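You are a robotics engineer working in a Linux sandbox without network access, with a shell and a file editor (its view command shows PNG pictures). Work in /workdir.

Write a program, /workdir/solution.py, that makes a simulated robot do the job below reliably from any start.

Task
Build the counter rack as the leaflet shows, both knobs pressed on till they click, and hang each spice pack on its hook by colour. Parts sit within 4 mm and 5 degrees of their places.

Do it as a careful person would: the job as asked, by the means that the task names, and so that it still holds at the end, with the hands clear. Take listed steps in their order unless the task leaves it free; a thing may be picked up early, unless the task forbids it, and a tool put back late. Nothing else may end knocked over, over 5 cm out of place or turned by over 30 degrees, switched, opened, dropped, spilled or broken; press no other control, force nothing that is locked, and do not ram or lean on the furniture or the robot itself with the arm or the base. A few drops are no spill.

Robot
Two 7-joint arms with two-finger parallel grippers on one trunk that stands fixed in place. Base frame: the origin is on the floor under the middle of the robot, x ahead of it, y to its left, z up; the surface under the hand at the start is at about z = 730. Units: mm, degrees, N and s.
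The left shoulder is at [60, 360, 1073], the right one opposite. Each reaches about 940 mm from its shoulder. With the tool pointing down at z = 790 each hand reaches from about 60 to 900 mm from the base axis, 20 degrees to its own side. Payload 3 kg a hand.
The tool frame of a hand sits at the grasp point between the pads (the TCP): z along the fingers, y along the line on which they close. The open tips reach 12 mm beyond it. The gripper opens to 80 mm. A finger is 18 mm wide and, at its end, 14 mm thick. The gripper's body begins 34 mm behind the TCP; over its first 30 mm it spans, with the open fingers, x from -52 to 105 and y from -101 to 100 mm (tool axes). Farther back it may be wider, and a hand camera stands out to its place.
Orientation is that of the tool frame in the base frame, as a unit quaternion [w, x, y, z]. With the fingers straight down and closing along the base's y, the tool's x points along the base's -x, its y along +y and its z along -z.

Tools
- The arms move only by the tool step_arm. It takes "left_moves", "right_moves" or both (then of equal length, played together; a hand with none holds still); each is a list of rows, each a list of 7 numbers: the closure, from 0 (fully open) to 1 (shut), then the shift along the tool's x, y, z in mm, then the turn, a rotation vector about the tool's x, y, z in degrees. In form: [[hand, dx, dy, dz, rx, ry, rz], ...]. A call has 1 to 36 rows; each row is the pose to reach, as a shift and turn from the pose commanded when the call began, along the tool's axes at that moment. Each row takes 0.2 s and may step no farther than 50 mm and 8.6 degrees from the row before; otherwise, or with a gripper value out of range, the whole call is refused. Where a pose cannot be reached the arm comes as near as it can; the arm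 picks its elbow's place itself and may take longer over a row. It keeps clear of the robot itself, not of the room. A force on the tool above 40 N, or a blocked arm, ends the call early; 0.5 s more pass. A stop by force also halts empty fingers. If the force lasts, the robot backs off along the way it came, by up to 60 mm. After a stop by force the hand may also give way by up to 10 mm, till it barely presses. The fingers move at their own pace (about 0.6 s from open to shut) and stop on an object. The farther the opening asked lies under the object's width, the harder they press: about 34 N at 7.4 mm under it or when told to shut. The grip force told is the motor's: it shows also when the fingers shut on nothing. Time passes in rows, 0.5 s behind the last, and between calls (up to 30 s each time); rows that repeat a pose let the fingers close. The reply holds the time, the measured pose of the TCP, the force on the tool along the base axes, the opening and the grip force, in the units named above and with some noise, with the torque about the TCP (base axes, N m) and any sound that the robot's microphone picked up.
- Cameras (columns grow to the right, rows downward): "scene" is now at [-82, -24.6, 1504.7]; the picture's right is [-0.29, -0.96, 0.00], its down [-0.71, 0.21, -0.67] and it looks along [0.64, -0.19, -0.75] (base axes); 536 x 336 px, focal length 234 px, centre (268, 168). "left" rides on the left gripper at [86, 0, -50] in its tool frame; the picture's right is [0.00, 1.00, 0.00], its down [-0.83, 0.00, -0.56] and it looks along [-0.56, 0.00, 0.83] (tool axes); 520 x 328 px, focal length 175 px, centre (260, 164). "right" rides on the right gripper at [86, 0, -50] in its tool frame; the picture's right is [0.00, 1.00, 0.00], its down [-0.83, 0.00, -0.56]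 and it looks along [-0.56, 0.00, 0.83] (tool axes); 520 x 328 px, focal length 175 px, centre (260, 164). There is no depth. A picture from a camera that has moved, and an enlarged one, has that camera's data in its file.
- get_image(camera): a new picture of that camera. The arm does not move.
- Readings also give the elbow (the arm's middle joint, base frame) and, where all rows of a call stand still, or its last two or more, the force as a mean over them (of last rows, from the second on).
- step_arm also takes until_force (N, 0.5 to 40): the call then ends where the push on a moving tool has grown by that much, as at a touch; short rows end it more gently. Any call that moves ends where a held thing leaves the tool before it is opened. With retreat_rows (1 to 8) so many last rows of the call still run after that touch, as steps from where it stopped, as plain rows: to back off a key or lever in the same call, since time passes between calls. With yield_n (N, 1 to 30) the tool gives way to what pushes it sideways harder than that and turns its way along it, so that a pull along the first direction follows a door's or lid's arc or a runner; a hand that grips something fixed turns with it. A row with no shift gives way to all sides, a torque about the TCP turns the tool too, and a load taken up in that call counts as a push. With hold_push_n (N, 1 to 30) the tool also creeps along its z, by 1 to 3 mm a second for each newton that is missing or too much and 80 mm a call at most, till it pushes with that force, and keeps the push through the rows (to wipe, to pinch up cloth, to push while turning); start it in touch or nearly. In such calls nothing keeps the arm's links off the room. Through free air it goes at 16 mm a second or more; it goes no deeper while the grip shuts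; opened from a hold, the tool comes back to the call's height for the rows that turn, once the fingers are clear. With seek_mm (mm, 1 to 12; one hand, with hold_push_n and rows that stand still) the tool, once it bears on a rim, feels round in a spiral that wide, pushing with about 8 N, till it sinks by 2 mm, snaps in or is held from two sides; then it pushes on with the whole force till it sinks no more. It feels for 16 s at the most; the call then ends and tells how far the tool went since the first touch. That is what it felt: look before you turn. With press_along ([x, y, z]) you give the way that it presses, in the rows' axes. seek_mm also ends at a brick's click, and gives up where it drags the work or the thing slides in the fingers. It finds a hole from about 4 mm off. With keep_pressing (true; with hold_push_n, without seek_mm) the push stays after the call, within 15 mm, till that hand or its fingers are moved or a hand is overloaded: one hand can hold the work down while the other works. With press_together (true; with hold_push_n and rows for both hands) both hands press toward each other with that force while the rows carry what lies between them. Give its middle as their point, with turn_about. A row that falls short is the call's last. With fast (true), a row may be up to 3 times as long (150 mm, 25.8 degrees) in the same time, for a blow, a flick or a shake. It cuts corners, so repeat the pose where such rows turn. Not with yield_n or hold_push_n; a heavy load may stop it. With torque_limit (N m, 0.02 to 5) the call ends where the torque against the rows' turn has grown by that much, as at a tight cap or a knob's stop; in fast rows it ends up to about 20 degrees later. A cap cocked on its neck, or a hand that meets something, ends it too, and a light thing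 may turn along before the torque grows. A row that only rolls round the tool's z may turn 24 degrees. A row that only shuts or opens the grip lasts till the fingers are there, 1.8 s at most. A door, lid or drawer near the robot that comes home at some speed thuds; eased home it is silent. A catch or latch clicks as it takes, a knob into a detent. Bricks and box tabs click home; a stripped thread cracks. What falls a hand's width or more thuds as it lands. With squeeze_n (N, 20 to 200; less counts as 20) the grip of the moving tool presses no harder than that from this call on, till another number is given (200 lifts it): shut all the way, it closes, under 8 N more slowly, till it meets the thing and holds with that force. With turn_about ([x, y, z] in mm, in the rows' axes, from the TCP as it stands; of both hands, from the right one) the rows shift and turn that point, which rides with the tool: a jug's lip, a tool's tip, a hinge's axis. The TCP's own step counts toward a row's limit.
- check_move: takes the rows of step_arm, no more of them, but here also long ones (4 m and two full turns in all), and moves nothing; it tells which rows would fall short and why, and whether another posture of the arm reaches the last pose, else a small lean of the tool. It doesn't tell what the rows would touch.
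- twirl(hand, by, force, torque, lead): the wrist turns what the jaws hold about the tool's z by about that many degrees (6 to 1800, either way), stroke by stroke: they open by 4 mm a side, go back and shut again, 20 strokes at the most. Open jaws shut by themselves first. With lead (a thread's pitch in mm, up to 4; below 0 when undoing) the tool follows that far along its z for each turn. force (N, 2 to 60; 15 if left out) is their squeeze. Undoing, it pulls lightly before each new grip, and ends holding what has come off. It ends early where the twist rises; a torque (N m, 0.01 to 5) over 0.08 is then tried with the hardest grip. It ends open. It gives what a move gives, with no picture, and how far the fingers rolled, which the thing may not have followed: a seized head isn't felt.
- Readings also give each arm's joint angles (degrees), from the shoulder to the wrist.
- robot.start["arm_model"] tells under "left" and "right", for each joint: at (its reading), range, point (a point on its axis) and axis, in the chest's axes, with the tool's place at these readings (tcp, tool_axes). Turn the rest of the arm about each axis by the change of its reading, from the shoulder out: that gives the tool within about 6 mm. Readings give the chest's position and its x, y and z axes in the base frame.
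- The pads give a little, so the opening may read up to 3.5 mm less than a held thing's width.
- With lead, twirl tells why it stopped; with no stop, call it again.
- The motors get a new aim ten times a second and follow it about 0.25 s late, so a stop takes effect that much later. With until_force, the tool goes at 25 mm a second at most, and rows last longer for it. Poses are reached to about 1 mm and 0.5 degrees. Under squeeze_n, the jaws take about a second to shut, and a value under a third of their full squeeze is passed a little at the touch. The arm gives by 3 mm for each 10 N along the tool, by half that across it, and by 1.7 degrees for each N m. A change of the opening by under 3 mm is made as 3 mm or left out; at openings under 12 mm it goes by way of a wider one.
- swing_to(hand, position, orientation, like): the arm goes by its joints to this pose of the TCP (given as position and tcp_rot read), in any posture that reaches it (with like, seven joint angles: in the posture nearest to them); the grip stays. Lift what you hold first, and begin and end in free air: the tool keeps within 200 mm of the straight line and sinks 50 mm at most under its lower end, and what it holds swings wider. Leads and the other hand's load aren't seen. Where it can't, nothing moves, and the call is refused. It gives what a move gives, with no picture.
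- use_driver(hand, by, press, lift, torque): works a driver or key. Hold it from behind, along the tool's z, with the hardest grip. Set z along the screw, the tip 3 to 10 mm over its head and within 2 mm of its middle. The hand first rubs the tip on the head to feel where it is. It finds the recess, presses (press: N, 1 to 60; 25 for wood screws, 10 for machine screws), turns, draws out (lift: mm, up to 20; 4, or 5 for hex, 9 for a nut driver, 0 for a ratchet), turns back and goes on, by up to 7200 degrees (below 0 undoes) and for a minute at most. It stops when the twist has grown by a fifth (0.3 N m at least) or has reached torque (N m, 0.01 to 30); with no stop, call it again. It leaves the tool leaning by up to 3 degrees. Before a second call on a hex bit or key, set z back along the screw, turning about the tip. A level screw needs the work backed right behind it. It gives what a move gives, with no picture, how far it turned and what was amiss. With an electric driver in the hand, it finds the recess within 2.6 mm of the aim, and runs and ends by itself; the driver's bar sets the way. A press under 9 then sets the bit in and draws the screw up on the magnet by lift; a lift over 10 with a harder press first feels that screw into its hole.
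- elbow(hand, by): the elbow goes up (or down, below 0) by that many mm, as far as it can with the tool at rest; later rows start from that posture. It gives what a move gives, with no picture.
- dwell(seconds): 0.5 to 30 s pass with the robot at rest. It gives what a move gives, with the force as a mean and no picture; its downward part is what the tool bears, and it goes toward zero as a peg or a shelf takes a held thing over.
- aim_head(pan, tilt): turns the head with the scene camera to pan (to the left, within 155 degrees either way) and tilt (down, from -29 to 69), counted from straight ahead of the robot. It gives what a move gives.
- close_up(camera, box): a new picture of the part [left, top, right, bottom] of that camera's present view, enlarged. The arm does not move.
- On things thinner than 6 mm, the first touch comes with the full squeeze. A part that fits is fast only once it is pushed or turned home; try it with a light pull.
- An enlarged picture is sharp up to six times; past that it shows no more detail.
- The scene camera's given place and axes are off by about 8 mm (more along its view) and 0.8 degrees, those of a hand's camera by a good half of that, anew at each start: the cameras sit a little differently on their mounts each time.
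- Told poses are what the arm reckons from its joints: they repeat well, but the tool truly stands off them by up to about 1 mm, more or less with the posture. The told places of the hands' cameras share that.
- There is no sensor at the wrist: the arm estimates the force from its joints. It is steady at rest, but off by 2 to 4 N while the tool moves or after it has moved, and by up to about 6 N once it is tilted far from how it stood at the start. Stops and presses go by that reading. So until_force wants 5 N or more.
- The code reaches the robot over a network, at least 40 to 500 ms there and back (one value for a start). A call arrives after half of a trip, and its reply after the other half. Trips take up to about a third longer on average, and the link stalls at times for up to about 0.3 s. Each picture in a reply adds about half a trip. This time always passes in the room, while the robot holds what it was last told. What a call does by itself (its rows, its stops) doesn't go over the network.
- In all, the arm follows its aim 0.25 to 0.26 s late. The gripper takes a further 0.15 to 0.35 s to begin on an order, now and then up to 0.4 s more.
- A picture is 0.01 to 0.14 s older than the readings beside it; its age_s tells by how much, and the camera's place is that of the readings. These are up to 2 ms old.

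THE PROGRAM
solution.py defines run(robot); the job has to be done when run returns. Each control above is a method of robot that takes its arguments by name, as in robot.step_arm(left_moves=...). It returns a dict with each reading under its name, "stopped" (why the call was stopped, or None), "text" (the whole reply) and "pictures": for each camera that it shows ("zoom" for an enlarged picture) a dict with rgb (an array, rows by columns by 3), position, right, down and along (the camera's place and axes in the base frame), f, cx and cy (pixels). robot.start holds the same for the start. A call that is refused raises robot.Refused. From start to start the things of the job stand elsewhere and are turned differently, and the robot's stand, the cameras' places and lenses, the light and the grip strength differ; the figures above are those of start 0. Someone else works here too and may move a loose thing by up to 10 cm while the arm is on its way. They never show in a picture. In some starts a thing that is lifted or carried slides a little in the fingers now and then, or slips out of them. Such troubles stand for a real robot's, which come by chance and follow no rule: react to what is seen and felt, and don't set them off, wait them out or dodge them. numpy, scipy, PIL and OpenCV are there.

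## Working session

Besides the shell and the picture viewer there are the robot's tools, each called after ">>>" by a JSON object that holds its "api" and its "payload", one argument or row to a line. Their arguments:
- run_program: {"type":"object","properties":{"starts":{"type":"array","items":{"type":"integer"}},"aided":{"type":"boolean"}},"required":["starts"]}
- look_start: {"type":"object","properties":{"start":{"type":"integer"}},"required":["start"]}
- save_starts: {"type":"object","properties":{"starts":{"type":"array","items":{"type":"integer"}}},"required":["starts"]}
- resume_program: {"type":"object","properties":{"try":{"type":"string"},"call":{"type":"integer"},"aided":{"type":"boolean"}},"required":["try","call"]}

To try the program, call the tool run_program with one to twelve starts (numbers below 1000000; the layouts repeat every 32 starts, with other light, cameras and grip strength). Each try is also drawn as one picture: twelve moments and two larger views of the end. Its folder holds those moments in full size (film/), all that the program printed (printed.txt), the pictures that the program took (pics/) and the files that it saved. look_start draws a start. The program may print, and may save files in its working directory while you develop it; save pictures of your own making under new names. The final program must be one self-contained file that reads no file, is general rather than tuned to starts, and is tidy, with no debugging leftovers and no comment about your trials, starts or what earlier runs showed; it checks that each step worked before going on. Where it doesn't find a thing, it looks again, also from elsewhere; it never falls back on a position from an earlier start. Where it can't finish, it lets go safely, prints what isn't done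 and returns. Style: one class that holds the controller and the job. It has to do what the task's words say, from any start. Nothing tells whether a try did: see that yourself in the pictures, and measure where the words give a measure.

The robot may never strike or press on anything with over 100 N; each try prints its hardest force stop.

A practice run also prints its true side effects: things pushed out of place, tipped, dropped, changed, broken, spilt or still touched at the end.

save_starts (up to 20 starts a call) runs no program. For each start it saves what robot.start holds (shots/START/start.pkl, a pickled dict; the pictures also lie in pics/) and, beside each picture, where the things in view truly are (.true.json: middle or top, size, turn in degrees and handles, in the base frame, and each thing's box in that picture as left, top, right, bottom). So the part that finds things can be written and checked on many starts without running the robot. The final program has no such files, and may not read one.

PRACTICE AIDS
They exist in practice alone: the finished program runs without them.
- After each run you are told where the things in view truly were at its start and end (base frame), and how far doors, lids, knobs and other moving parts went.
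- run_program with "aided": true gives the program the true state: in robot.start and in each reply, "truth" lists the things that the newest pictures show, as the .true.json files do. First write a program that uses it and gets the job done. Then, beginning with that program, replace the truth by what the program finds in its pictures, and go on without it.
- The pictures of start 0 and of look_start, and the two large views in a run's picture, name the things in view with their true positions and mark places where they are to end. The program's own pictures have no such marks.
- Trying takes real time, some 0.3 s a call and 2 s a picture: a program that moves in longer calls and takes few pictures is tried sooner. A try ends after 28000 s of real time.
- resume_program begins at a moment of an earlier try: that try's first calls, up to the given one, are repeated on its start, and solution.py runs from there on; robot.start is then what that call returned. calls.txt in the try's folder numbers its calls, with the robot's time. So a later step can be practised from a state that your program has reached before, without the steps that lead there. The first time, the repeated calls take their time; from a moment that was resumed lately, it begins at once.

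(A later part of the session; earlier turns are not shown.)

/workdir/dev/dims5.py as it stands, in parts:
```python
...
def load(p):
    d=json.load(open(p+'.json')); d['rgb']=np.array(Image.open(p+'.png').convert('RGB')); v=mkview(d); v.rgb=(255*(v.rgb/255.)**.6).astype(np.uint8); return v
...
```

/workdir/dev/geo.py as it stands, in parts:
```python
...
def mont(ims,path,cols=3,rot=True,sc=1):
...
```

View /tmp/a.png

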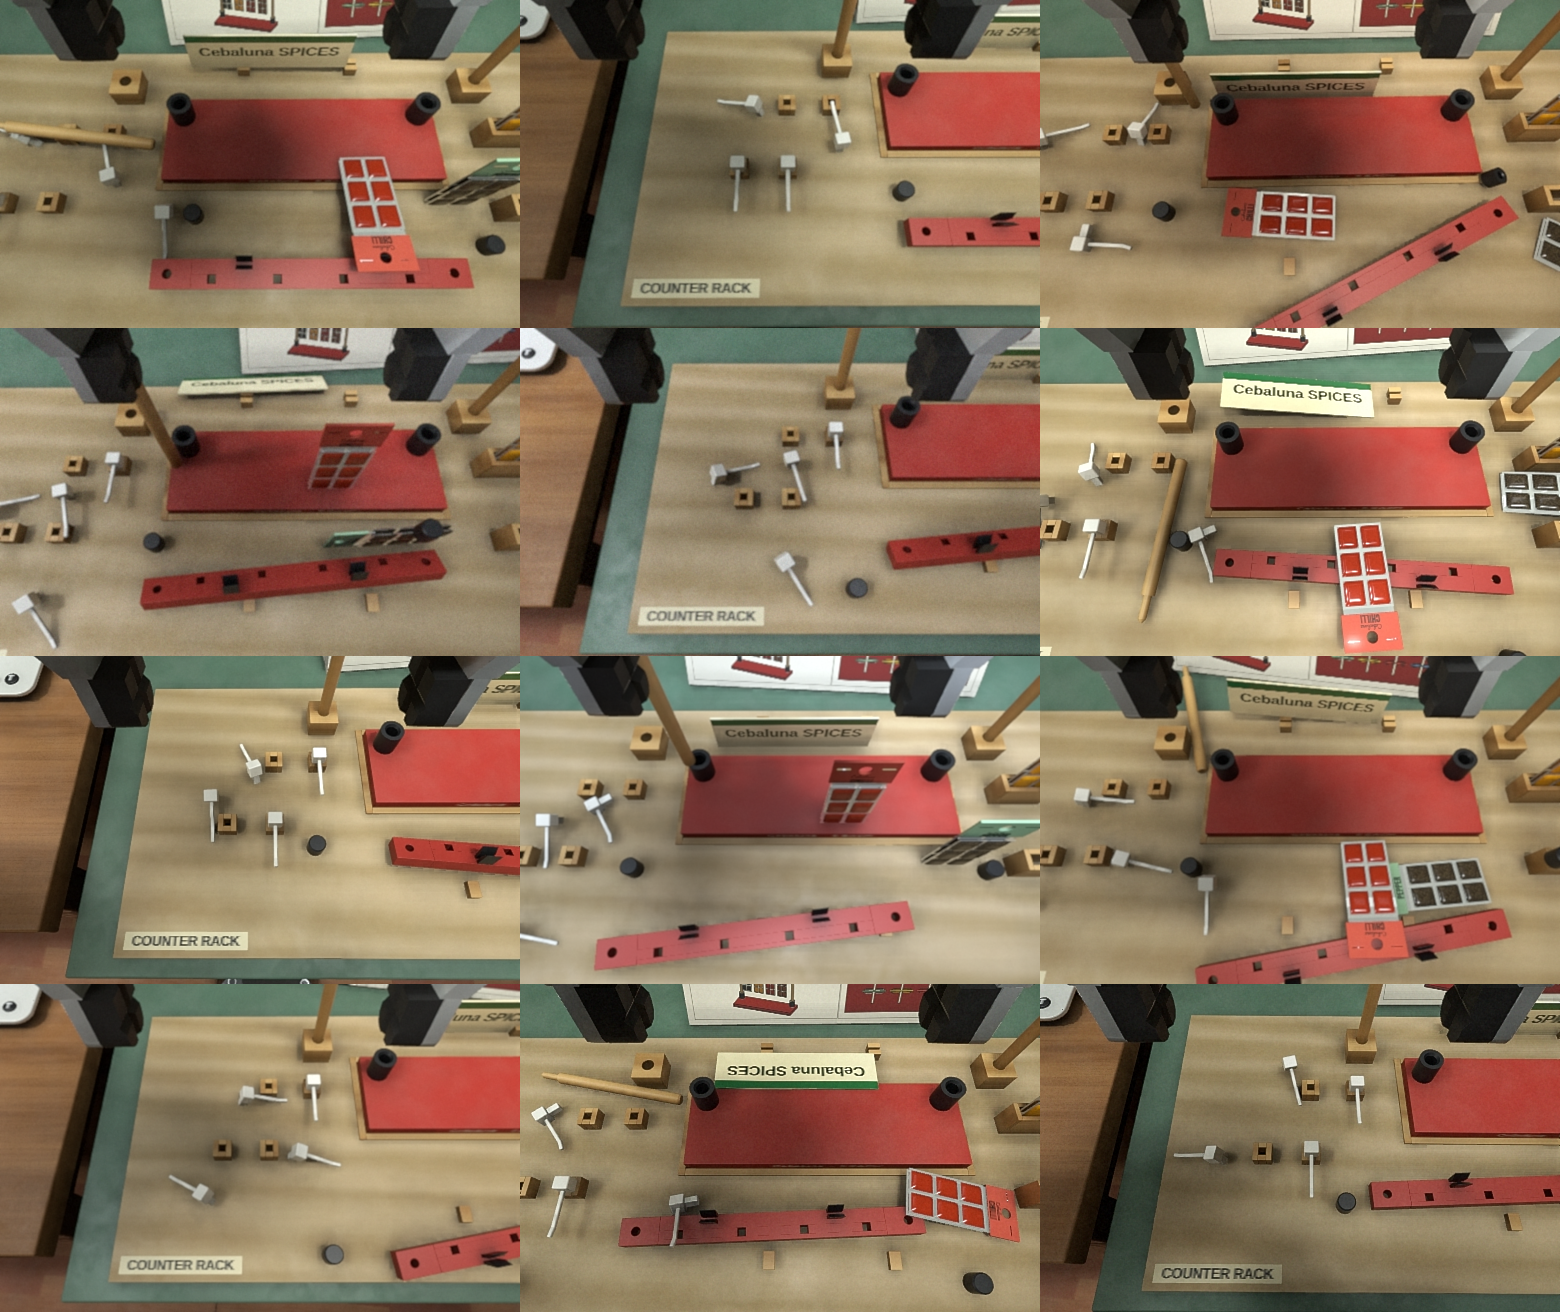

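View /tmp/b.png

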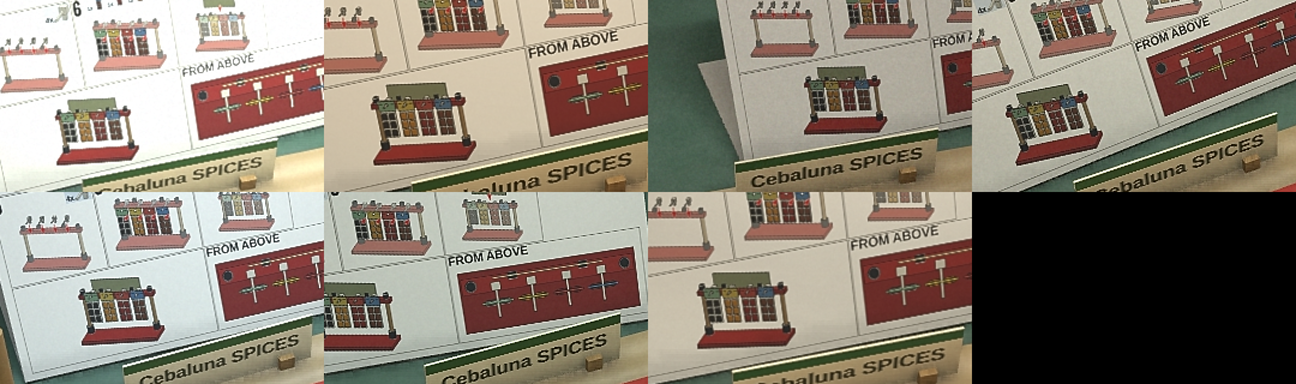

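```bash
cd /workdir && ls -la . src dev data runs && cat src/a_geometry.py
```

```text
.:
total 56
drwxr-xr-x  9 agent agent  4096 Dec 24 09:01 .
drwxr-xr-x 22 root  root   4096 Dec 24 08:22 ..
drwxr-xr-x  2 agent agent  4096 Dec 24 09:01 data
drwxr-xr-x  2 agent agent  4096 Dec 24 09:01 dev
-rw-r--r--  1 agent agent   540 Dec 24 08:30 mont.py
drwxr-xr-x  2 agent agent  4096 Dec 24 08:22 pics
drwxr-xr-x 16 agent agent  4096 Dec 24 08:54 runs
drwxr-xr-x 22 agent agent  4096 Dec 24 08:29 shots
-rw-r--r--  1 agent agent 10270 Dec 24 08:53 solution.py
drwxr-xr-x  2 agent agent  4096 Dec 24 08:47 src
drwxr-xr-x  3 agent agent  4096 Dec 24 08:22 start0
-rw-r--r--  1 agent agent  1065 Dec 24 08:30 tr.py

data:
total 316484
drwxr-xr-x 2 agent agent     4096 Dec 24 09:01 .
drwxr-xr-x 9 agent agent     4096 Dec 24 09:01 ..
-rw-r--r-- 1 agent agent 50321669 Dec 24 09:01 c12.pkl
-rw-r--r-- 1 agent agent 35452739 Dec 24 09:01 c15.pkl
-rw-r--r-- 1 agent agent 50836346 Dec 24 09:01 c3.pkl
-rw-r--r-- 1 agent agent 46221482 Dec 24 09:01 c5.pkl
-rw-r--r-- 1 agent agent 50836206 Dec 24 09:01 c6.pkl
-rw-r--r-- 1 agent agent 42631087 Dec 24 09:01 c7.pkl
-rw-r--r-- 1 agent agent 47758109 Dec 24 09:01 c8.pkl

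dev:
total 64
drwxr-xr-x 2 agent agent 4096 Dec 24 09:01 .
drwxr-xr-x 9 agent agent 4096 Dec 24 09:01 ..
-rw-r--r-- 1 agent agent  200 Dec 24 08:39 Rm.npy
-rw-r--r-- 1 agent agent 2161 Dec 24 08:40 base.py
-rw-r--r-- 1 agent agent 5706 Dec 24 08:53 collect.py
-rw-r--r-- 1 agent agent 4375 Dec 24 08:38 dims.py
-rw-r--r-- 1 agent agent 3341 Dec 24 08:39 dims2.py
-rw-r--r-- 1 agent agent 1005 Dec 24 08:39 dims3.py
-rw-r--r-- 1 agent agent 1720 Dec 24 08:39 dims4.py
-rw-r--r-- 1 agent agent 1999 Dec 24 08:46 dims5.py
-rw-r--r-- 1 agent agent 5978 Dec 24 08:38 geo.py
-rw-r--r-- 1 agent agent  184 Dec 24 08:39 mount.npy
-rw-r--r-- 1 agent agent    0 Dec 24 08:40 short.py
-rw-r--r-- 1 agent agent  415 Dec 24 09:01 v1.py

runs:
total 64
drwxr-xr-x 16 agent agent 4096 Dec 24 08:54 .
drwxr-xr-x  9 agent agent 4096 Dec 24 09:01 ..
drwxr-xr-x  4 agent agent 4096 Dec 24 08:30 002_start0
drwxr-xr-x  4 agent agent 4096 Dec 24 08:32 003_start0
drwxr-xr-x  4 agent agent 4096 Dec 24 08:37 004_start0
drwxr-xr-x  4 agent agent 4096 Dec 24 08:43 005_start0
drwxr-xr-x  4 agent agent 4096 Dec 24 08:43 005_start1
drwxr-xr-x  4 agent agent 4096 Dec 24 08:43 005_start2
drwxr-xr-x  4 agent agent 4096 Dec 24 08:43 005_start3
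drwxr-xr-x  4 agent agent 4096 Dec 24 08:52 006_start5
drwxr-xr-x  4 agent agent 4096 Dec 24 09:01 007_start12
drwxr-xr-x  4 agent agent 4096 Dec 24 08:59 007_start15
drwxr-xr-x  4 agent agent 4096 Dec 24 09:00 007_start3
drwxr-xr-x  4 agent agent 4096 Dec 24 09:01 007_start6
drwxr-xr-x  4 agent agent 4096 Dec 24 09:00 007_start7
drwxr-xr-x  4 agent agent 4096 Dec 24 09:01 007_start8

src:
total 16
drwxr-xr-x 2 agent agent 4096 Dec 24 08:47 .
drwxr-xr-x 9 agent agent 4096 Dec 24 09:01 ..
-rw-r--r-- 1 agent agent 4564 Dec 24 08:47 a_geometry.py
"""Builds the counter rack from its kit and hangs the spice packs on it.

Every part has a small solid model. The hand cameras find the parts by colour and fit the models to
the edges that they see: on the board, in the fingers and on the rack. Each part is fetched, measured
in the grip, put in and looked at again; one that slips or sits wrongly is found and fetched anew.

Poses are 4 x 4 matrices, in mm and degrees. The rack's frame lies on the work board under the middle
of the foot, with x toward the back, y to the left and z up. A part in its place has the same axes.
"""
from itertools import product
from types import SimpleNamespace as Bag

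import cv2
import numpy as np
from scipy.spatial import ConvexHull
from scipy.spatial.transform import Rotation


# ---------------------------------------------------------------- poses

def turn(vector):
    return cv2.Rodrigues(np.radians(np.asarray(vector, float)))[0]


def turn_of(matrix):
    return np.degrees(cv2.Rodrigues(np.ascontiguousarray(matrix[:3, :3]))[0].ravel())


def pose(place=(0, 0, 0), axes=np.eye(3)):
    T = np.eye(4)
    T[:3, :3], T[:3, 3] = axes[:3, :3], place
    return T


def shift(x=0, y=0, z=0):
    return pose((x, y, z))


def spin(x=0, y=0, z=0):
    return pose(axes=turn((x, y, z)))


def nudge(six):
    return pose(six[:3], turn(six[3:]))


def inverse(T):
    return pose(-T[:3, :3].T @ T[:3, 3], T[:3, :3].T)


def apply(T, points):
    return np.asarray(points, float) @ T[:3, :3].T + T[:3, 3]


def length(v):
    return np.linalg.norm(v, axis=-1)


def unit(v):
    return v / np.maximum(length(v), 1e-9)[..., None]


def angle(a, b):
    return np.degrees(np.arccos(np.clip(np.dot(a, b), -1, 1)))


def bearing(v):
    return np.degrees(np.arctan2(v[1], v[0]))


def wrap(degrees):
    return (degrees + 180) % 360 - 180


def swing(a, b):
    """The smallest turn that takes direction a to direction b."""
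    return unit(np.cross(a, b)) * angle(a, b)


def gap(A, B):
    """Distance and angle between two poses."""
    return length(A[:3, 3] - B[:3, 3]), length(turn_of(A[:3, :3].T @ B[:3, :3]))


UP = np.array([0.0, 0.0, 1.0])
DOWN = spin(y=180)


def lean_and_yaw(tool):
    """A tool's attitude as a lean from straight down after a turn about the vertical."""
    lean = swing(-UP, tool[:3, 2])
    return lean, bearing(turn(-lean) @ -tool[:3, 0])


# ---------------------------------------------------------------- arms

def arm_from(start, hand):
    model = start['arm_model'][hand]
    chest = pose(start['chest position'], np.array(start['chest axes']).T)
    limits = np.array(model['range'], float)
    return Bag(at=np.array(model['at']), low=limits[:, 0] + 7, high=limits[:, 1] - 7,
               points=apply(chest, model['point']), axes=unit(np.array(model['axis']) @ chest[:3, :3].T),
               tool=tool_in(start, hand), side=np.sign(model['axis'][0][2]))


def tool_in(reply, hand):
    w, x, y, z = reply[hand + '_tcp_rot']
    return pose(reply[hand + '_position'], Rotation.from_quat([x, y, z, w]).as_matrix())


def chain(arm, joints):
    """The tool's pose, and a point and the axis of each joint, at these joint angles."""
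    R, t, points, axes = np.eye(3), np.zeros(3), [], []
    for point, axis, change in zip(arm.points, arm.axes, joints - arm.at):
        points.append(R @ point + t)
        axes.append(R @ axis)
        R = R @ turn(axis * change)
        t = points[-1] - R @ point
    return pose(t, R) @ arm.tool, np.array(points), np.array(axes)


def posture(arm, goal):
    """Joint angles, elbow up and clear of the limits, that reach the goal; None if there are none."""
    heading = bearing(apply(goal, [0, 0, -200]) - arm.points[0])
    joints = np.array([arm.side * heading, 5, 0, 125, 0, 55, arm.side * (heading - lean_and_yaw(goal)[1])])
    ease = np.array([1, 1, 0.35, 1, 1, 1, 1])
    middle = (arm.low[6] + arm.high[6]) / 2
    for _ in range(25):
        tool, points, axes = chain(arm, joints)
        error = np.r_[(goal[:3, 3] - tool[:3, 3]) / 300, np.radians(turn_of(goal[:3, :3] @ tool[:3, :3].T))]
        if length(error) < 0.003:
            joints[6] = middle + wrap(joints[6] - middle)
            return joints if arm.low[6] < joints[6] < arm.high[6] and joints[3] > 38 else None
        J = np.r_[np.cross(axes, tool[:3, 3] - points).T / 300, axes.T] * ease
        step = np.degrees(ease * (J.T @ np.linalg.solve(J @ J.T + 1e-3 * np.eye(6), error)))
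        joints += step / max(1, np.abs(step).max() / 30)
        joints[:6] = np.clip(joints, arm.low, arm.high)[:6]
    return None
```

```bash
cd /workdir && cat dev/geo.py && cat dev/collect.py && cat mont.py tr.py
```

```text
from types import SimpleNamespace as NS
import cv2
import numpy as np
from scipy.optimize import least_squares
from scipy.spatial import ConvexHull
from scipy.spatial.transform import Rotation

def turn(v):
    return cv2.Rodrigues(np.radians(np.asarray(v, float)))[0]
def turn_of(R):
    return Rotation.from_matrix(R).as_rotvec(degrees=True)
def Rx(a): return turn([a,0,0])
def Ry(a): return turn([0,a,0])
def Rz(a): return turn([0,0,a])
def pose(p=(0,0,0), R=None):
    T=np.eye(4); T[:3,3]=p
    if R is not None: T[:3,:3]=R
    return T
def inv(T): return pose(-T[:3,:3].T@T[:3,3],T[:3,:3].T)
def apply(T,P): return np.asarray(P,float)@T[:3,:3].T+T[:3,3]
def nudge(x): return pose(x[:3],turn(x[3:6]))
def unit(v): return v/np.maximum(np.linalg.norm(v,axis=-1,keepdims=True),1e-9)

def box(x0,x1,y0,y1,z0,z1):
    return np.array([[x,y,z] for x in (x0,x1) for y in (y0,y1) for z in (z0,z1)],float)
def ring(x,y,z,r,n=32):
    a=np.arange(n)*2*np.pi/n
    return np.c_[x+r*np.cos(a),y+r*np.sin(a),np.full(n,float(z))]
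def lathe(x,y,*profile):
    return np.vstack([ring(x,y,z,r) for r,z in profile])
def rounded(points,r):
    d=unit(np.array([[i,j,k] for i in (-1,0,1) for j in (-1,0,1) for k in (-1,0,1) if i or j or k],float))
    return (np.asarray(points,float)[:,None]+r*d).reshape(-1,3)

def shape(solids,holes=()):
    verts,edges,planes,kind,paint,inner,hulls=[],[],[],[],[],[],[]
    base=0
    for pts,colour in solids:
        hull=ConvexHull(pts)
        eq,idx=np.unique(np.round(hull.equations,4)+0.0,axis=0,return_inverse=True)
        idx=idx.ravel()
        hulls.append(NS(planes=eq,points=pts[hull.vertices],paint=colour))
        for t,(tri,nbs) in enumerate(zip(hull.simplices,hull.neighbors)):
            for k,nb in enumerate(nbs):
                a,b=eq[idx[t]],eq[idx[nb]]
                if idx[t]<idx[nb] and colour:
                    edges.append(base+np.delete(tri,k)); planes.append((a,b))
                    kind.append(1 if a[:3]@b[:3]<0.5 else 0); paint.append(colour); inner.append(pts.mean(0))
        verts.append(pts); base+=len(pts)
    for pts,normal,colour in holes:
        face=np.r_[normal,-pts[0]@np.asarray(normal,float)]
        for k in range(len(pts)):
            m=(k+1)%len(pts)
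            edges.append([base+k,base+m]); planes.append((face,face)); kind.append(2); paint.append(colour)
            inner.append(pts[k]+pts[m]-pts.mean(0))
        verts.append(pts); base+=len(pts)
    return NS(verts=np.vstack(verts),edges=np.array(edges),planes=np.array(planes),kind=np.array(kind),paint=np.array(paint),inner=np.array(inner),hulls=hulls)

def project(view,Pc):
    return Pc[...,:2]/np.maximum(Pc[...,2:],1.0)*view.f+view.c

def hidden(model,P,eye,margin=-0.15):
    out=np.zeros(len(P),bool)
    for h in model.hulls:
        n,d=h.planes[:,:3],h.planes[:,3]-margin
        a=P@n.T+d; b=(eye@n.T+d)-a
        t=-a/np.where(np.abs(b)<1e-9,1e-9,b)
        out|=np.where(b<=-1e-9,t,0).max(1).clip(0)<np.where(b>-1e-9,t,1).min(1).clip(None,1)
    return out

def outline(model,C,view,spacing=5,blockers=()):
    """C: object in camera"""
    eye=inv(C)[:3,3]
    side=(model.planes[...,:3]@eye+model.planes[...,3])/np.linalg.norm(eye-model.verts[model.edges[:,0]],axis=1)[:,None]
    rim=(side[:,0]>0)!=(side[:,1]>0)
    e=np.flatnonzero(rim|((side.min(1)>0.12)&(model.kind>0)))
    Vc=apply(C,model.verts); uv=project(view,Vc)
    e=e[Vc[model.edges[e],2].max(1)>10]
    ends=Vc[model.edges[e]]
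    length=np.minimum(np.linalg.norm(uv[model.edges[e,1]]-uv[model.edges[e,0]],axis=1),3000)
    run=np.r_[0,np.cumsum(length)]
    s=np.arange(spacing/2,run[-1],spacing)
    k=np.searchsorted(run,s)-1
    t=((s-run[k])/length[k])[:,None]; e=e[k]
    i,j=model.edges[e].T
    P=model.verts[i]*(1-t)+model.verts[j]*t
    Pc=apply(C,P); p=project(view,Pc)
    d=unit(project(view,Pc+0.01*(Vc[j]-Vc[i]))-p); n=np.c_[-d[:,1],d[:,0]]
    n*=np.sign(((p-project(view,Pc+0.01*(apply(C,model.inner[e])-Pc)))*n).sum(1))[:,None]
    ok=(Pc[:,2]>10)&(p>4).all(1)&(p<view.size-5).all(1)
    ok[ok]=~hidden(model,P[ok],eye)
    for other,Co,margin in blockers:
        back=inv(Co)
        ok[ok]=~hidden(other,apply(back,Pc[ok]),back[:3,3],margin)
    return NS(P=P[ok],p=p[ok],n=n[ok],paint=model.paint[e[ok]],rim=(rim|(model.kind==2))[e[ok]],i=i[ok],j=j[ok],t=t[ok],edge=e[ok])

def mkview(pic):
    R=np.c_[pic['right'],pic['down'],pic['along']]
    u,_,vt=np.linalg.svd(R)
    rgb=np.asarray(pic['rgb'])
    return NS(rgb=rgb,img=cv2.GaussianBlur(rgb.astype(np.float32),(0,0),0.9),told=pose(pic['position'],u@vt),f=pic['f'],c=np.array([pic['cx'],pic['cy']])-0.5,size=np.array(rgb.shape[1::-1]))

def snap0(view,o,reach):
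    s=np.arange(-reach-2,reach+3)
    xy=o.p[:,None]+s[None,:,None]*o.n[:,None]
    tg=np.c_[-o.n[:,1],o.n[:,0]][:,None]
    prof=sum(cv2.remap(view.img,(xy+k*tg).astype(np.float32),None,cv2.INTER_LINEAR,borderMode=cv2.BORDER_REPLICATE) for k in (-1.5,0,1.5))/3
    g=np.linalg.norm(prof[:,2:]-prof[:,:-2],axis=2)
    mid=g[:,1:-1]; peak=(mid>=g[:,:-2])&(mid>g[:,2:])
    sc=peak*np.sqrt(mid)*np.exp(-0.7*(s[2:-2]/reach)**2)
    k=sc.argmax(1); r=np.arange(len(k))
    a,b,c=g[r,k],g[r,k+1],g[r,k+2]
    off=s[2:-2][k]+0.5*(a-c)/np.minimum(a-2*b+c,-1e-6)
    w=np.clip((b-4)/16,0,1)*(sc[r,k]>0)
    return np.where(w>0,off,0),w

def draw(view,outs,col=(0,255,255)):
    im=view.rgb.copy()
    for o in outs:
        for p in o.p: 
            x,y=np.round(p).astype(int); im[y,x]=col
    return im
def mont(ims,path,cols=3,rot=True,sc=1):
    from PIL import Image
    ims=[i[::-1,::-1] if rot else i for i in ims]
    h=max(i.shape[0] for i in ims);w=max(i.shape[1] for i in ims)
    M=np.zeros((h*((len(ims)+cols-1)//cols),w*cols,3),np.uint8)
    for k,i in enumerate(ims): M[k//cols*h:k//cols*h+i.shape[0],k%cols*w:k%cols*w+i.shape[1]]=i if i.ndim==3 else i[...,None]
    if sc!=1: M=cv2.resize(M,None,fx=sc,fy=sc,interpolation=cv2.INTER_AREA if sc<1 else cv2.INTER_CUBIC)
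    Image.fromarray(M).save(path)
import pickle, time
class M:
    def __init__(s,robot):
        s.robot=robot; s.state=robot.start; s.hand='right'; s.w=80; s.arm=arm_from(robot.start,'right'); s.out=[]; s.f=open('log.txt','w')
    def log(s,*a): print(*a,file=s.f,flush=True)
    def tool(s): return tool_in(s.state,s.hand)
    def rows(s,poses,base,**kw):
        for k in range(0,len(poses),36):
            b=inverse(base); rows=[[1-s.w/80,*map(float,(b@T)[:3,3]),*map(float,Rotation.from_matrix((b@T)[:3,:3]).as_rotvec(degrees=True))] for T in poses[k:k+36]]
            s.state=s.robot.step_arm(**{s.hand+'_moves':rows},**kw); base=poses[k:k+36][-1]
            if s.state['stopped']: s.log('STOP',s.state['stopped']); break
    def go(s,G,step=45,**kw):
        S=s.tool(); q=posture(s.arm,G)
        if q is None: s.log('no IK',G[:3,3]); return False
        l0,y0=lean_and_yaw(S); l1,y1=lean_and_yaw(G)
        exp=bearing(G[:3,3]-s.arm.points[0])-bearing(S[:3,3]-s.arm.points[0])-s.arm.side*(q[6]-s.state[s.hand+'_joint angles'][6])
        dy=exp+wrap(y1-y0-exp)
        n=int(max(1,np.ceil(gap(S,G)[0]/step),np.ceil((abs(dy)+length(l1-l0))/8.3)))
        s.rows([pose(S[:3,3]+(G[:3,3]-S[:3,3])*t,spin(*(l0+(l1-l0)*t))@spin(z=y0+dy*t)@DOWN) for t in np.arange(1,n+1)/n],S,**kw)
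        s.log('go',np.round(G[:3,3]),np.round(gap(s.tool(),G),2),np.round(q),s.state[s.hand+'_joint angles'])
        return True
    def grip(s,w,**kw): s.w=w; s.rows([s.tool()],s.tool(),**kw)
    def shot(s,tag,P,z):
        cam=s.tool()@pose([86,0,-50],np.array([[0,-.8285,-.56],[1,0,0],[0,-.56,.8285]])); c=apply(inverse(cam),P); f=s.robot.start['pictures']['right']['f']
        W,H=260/z,164/z; u=np.clip(260+f*c[0]/c[2],W,520-W); v=np.clip(164+f*c[1]/c[2],H,328-H)
        r=s.robot.close_up(camera='right',box=[float(u-W),float(v-H),float(u+W),float(v+H)])
        s.out.append(dict(tag=tag,tool=s.tool(),w=s.state['right_grip_width'],pic=r['pictures']['zoom'],truth=s.truth()))
    def truth(s): return s.state['truth']
    def station(s,P,yaw,tilt,dist):
        R=spin(z=yaw)@spin(y=tilt)@DOWN
        return s.go(pose(P-R[:3,:3]@(np.array([86,0,-50])+dist*np.array([-.56,0,.8285])),R))
def run(robot):
    m=M(robot)
    sg=[t for t in robot.start['truth'] if t['name']=='card sign'][0]['centre']; O=np.array([sg[0]-107.5,sg[1],740.])
    L=tool_in(robot.start,'left'); R=m.tool()
    m.state=robot.step_arm(left_moves=[[0,0,0,(L[2,3]-1130)*k/4,0,0,0] for k in (1,2,3,4)],right_moves=[[0,0,0,(R[2,3]-1130)*k/4,0,0,0] for k in (1,2,3,4)])
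    for h,sgn in (('left',1),('right',-1)):
        G=pose([290,sgn*700,1130],spin(z=sgn*55)@DOWN); q=posture(arm_from(robot.start,h),G); x,y,z,w=Rotation.from_matrix(G[:3,:3]).as_quat()
        m.state=robot.swing_to(hand=h,position=G[:3,3].tolist(),orientation=[w,x,y,z],like=q.tolist()); m.log('swing',q,m.state[h+'_joint angles'],m.state['time_s'],m.state['stopped'])
    m.out.append(dict(tag='scene',pic=robot.get_image(camera='scene')['pictures']['scene'],O=O))
    p=m.out[0]['pic']; v=O+[200,0,60]-p['position']; u=p['cx']+p['f']*(v@p['right'])/(v@p['along']); w=p['cy']+p['f']*(v@p['down'])/(v@p['along'])
    m.out.append(dict(tag='leaf',pic=robot.close_up(camera='scene',box=[u-60,w-37,u+60,w+38])['pictures']['zoom']))
    F=O+[0,0,20]
    m.go(pose([450,-450,1100],DOWN))
    for yaw,tilt,d in [(0,10,400),(0,35,310),(-80,15,330),(-70,-10,420),(70,-10,420),(90,30,300),(160,25,330)]:
        if m.station(F,yaw,tilt,d): m.shot('cal',F,d/190)
    def sweep(tag,C,names):
        for yaw,tilt in [(0,12),(-85,3),(85,3)]:
            if not m.station(O+C,yaw,tilt,380): continue
            robot.get_image(camera='right'); m.state=robot.dwell(seconds=0.5)
            m.shot(tag+' wide',O+C,1.8)
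            if yaw==0 or 'things' not in locals(): things=[t for t in m.truth() if any(n in t['name'] for n in names) and length(t['centre']-O-C)<290]
            for k,t in enumerate(things): m.shot(f"{tag} {t['name']} {k}",t['centre'],min(6,560/max(t['size']))); m.out[-1]['thing']=t
    sweep('A',[-70,290,0],['hook','knob'] and ['display','knob']); sweep('B',[-100,-130,0],['rail','knob','pack','post','sign'])
    def drop(a,c,R,w):
        m.w=w; m.go(pose([*m.tool()[:2,3],1040],m.tool())); m.go(pose(O+[a[0],a[1],300],R))
        if not m.go(pose(O+a+[0,0,40],R)): return
        m.shot('pre',O+a,3); m.go(pose(O+a,R),until_force=8); m.grip(0); m.go(pose(O+[a[0],a[1],300],R),step=25); m.go(pose(O+[c[0],c[1],300],R)); m.go(pose(O+c,R))
        m.shot('held',apply(m.tool(),[20,0,40]),1); m.shot('held',apply(m.tool(),[10,0,20]),2.5)
        m.grip(60)
    rng=np.random.default_rng(int(abs(robot.start['left_position'][0]*10))); j=lambda: np.r_[rng.uniform(-30,30,2),0]
    drop(np.array([107.5,0,52]),np.array([90,40,rng.uniform(150,270)])+j(),spin(z=90)@DOWN,25)
    drop(np.array([72.5,215,158]),np.array([20,170,rng.uniform(215,250)])+j(),DOWN,40)
    drop(np.array([-87.5,-221,123]),np.array([-90,-150,200])+j(),spin(z=90)@DOWN,25)
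    drop(np.array([-87.5,-309,123]),np.array([-50,-20,200])+j(),spin(z=90)@DOWN,25)
    m.go(pose([*m.tool()[:2,3],1040],m.tool())); m.station(O+[-100,50,0],0,12,450); robot.get_image(camera='right'); m.state=robot.dwell(seconds=0.5); T=m.truth()
    for t in [t for t in T if t['name']=='post knob']:
        a=t['centre']-O; a[2]=17; drop(a,np.array([-90,a[1]*.8,rng.uniform(80,220) if a[1]>0 else 220]),DOWN,40)
    for t in [t for t in T if t['name']=='display hook' and t['tilt']==0][:1]:
        drop(t['centre']-O+[24,0,14],np.array([-60,150,220]),DOWN,35)
    m.w=80; m.go(pose([*m.tool()[:2,3],1040],m.tool()))
    sweep('C',[-30,50,0],['display','knob','pepper','chilli','rack post','sign'])
    pickle.dump(m.out,open('log.pkl','wb'))
import sys
from PIL import Image
# usage: mont.py out cols scale files...
out,cols,sc=sys.argv[1],int(sys.argv[2]),float(sys.argv[3])
ims=[]
for f in sys.argv[4:]:
    rot=f.endswith('@')
    im=Image.open(f.rstrip('@')).convert('RGB')
    if rot: im=im.rotate(180)
    ims.append(im.resize((int(im.width*sc),int(im.height*sc)),Image.LANCZOS))
w=max(i.width for i in ims);h=max(i.height for i in ims)
rows=(len(ims)+cols-1)//cols
M=Image.new('RGB',(w*cols,h*rows))
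for k,i in enumerate(ims): M.paste(i,((k%cols)*w,(k//cols)*h))
M.save(out)
import json,pickle,sys,glob
def truth(s):
    T={}
    for c in ['scene','right','left']:
        for t in json.load(open(f'shots/{s}/pics/000_{c}.true.json'))['things']:
            T[(t['name'],tuple(t.get('centre',t.get('top',[0]))))]=t
    return list(T.values())
if __name__=='__main__':
  import numpy as np
  for s in range(10,20):
    st=pickle.load(open(f'shots/{s}/start.pkl','rb'))
    T=truth(s)
    f=dict([t for t in T if t['name']=='card sign'][0]); f['centre']=[f['centre'][0]-107]+f['centre'][1:]
    a=np.radians(f['yaw']+90);R=np.array([[np.cos(a),np.sin(a),0],[-np.sin(a),np.cos(a),0],[0,0,1]])
    print('==',s,'foot',f['centre'],f['yaw'],f['size'],'L',st['left_position'],'R',st['right_position'],st['head pan, tilt'])
    o=np.array(f['centre']);o[2]=f['foot_top_z'][0]
    print('  '+'; '.join(f"{t['name'].replace(' pack','').split()[-1]} {np.round(R@(np.array(t['centre'])-o)).astype(int).tolist()} {int(t.get('yaw',0)-f['yaw'])}/{t.get('tilt')}".replace(', ',',') for t in sorted(T,key=lambda t:t['name']) if t is not f and 'size' in t))
```

View /workdir/start0/pics/000_scene.png

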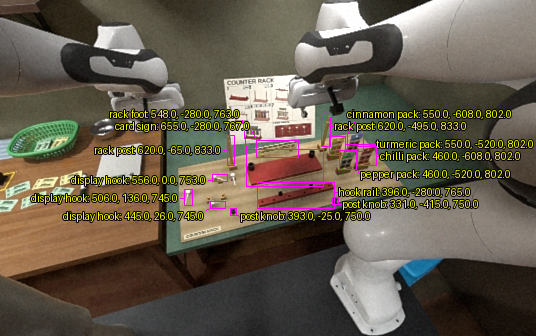

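```bash
cd /workdir && cat > dev/v2.py <<'E'
import pickle,sys
sys.path.insert(0,'dev')
from geo import *
ims=[]
for s in (3,5,7,12):
    D=pickle.load(open(f'data/c{s}.pkl','rb'))
    print(s,[d['tag'] for d in D][:40] if s==3 else '')
    for tag in ('A wide','B wide','C wide'):
        ims.append(np.asarray([d for d in D if d['tag']==tag][0]['pic']['rgb']))
mont(ims,'/tmp/a.png',3)
print(D[5]['truth'][:3])
E
python dev/v2.py
```

```text
3 ['scene', 'leaf', 'cal', 'cal', 'cal', 'cal', 'cal', 'cal', 'cal', 'A wide', 'A display hook 0', 'A display hook 1', 'A display hook 2', 'A display hook 3', 'A post knob 4', 'A wide', 'A display hook 0', 'A display hook 1', 'A display hook 2', 'A display hook 3', 'A post knob 4', 'B wide', 'B rack post 0', 'B hook rail 1', 'B pepper pack 2', 'B turmeric pack 3', 'B chilli pack 4', 'B cinnamon pack 5', 'B card sign 6', 'B post knob 7', 'B post knob 8', 'B wide', 'B rack post 0', 'B hook rail 1', 'B pepper pack 2', 'B turmeric pack 3', 'B chilli pack 4', 'B cinnamon pack 5', 'B card sign 6', 'B post knob 7']
5 
7 
12 
[{'name': 'rack post', 'centre': [770.0, -165.0, 833.0], 'size': [14.0, 14.0, 187.0], 'yaw': -90.0, 'tilt': 0, 'foot_top_z': [740.0, 927.0]}, {'name': 'rack post', 'centre': [770.0, -595.0, 833.0], 'size': [14.0, 14.0, 187.0], 'yaw': -90.0, 'tilt': 0, 'foot_top_z': [740.0, 927.0]}, {'name': 'hook rail', 'centre': [518.0, -383.0, 763.0], 'size': [312.0, 29.0, 34.0], 'yaw': 101.0, 'tilt': 8, 'foot_top_z': [740.0, 786.0]}]
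```

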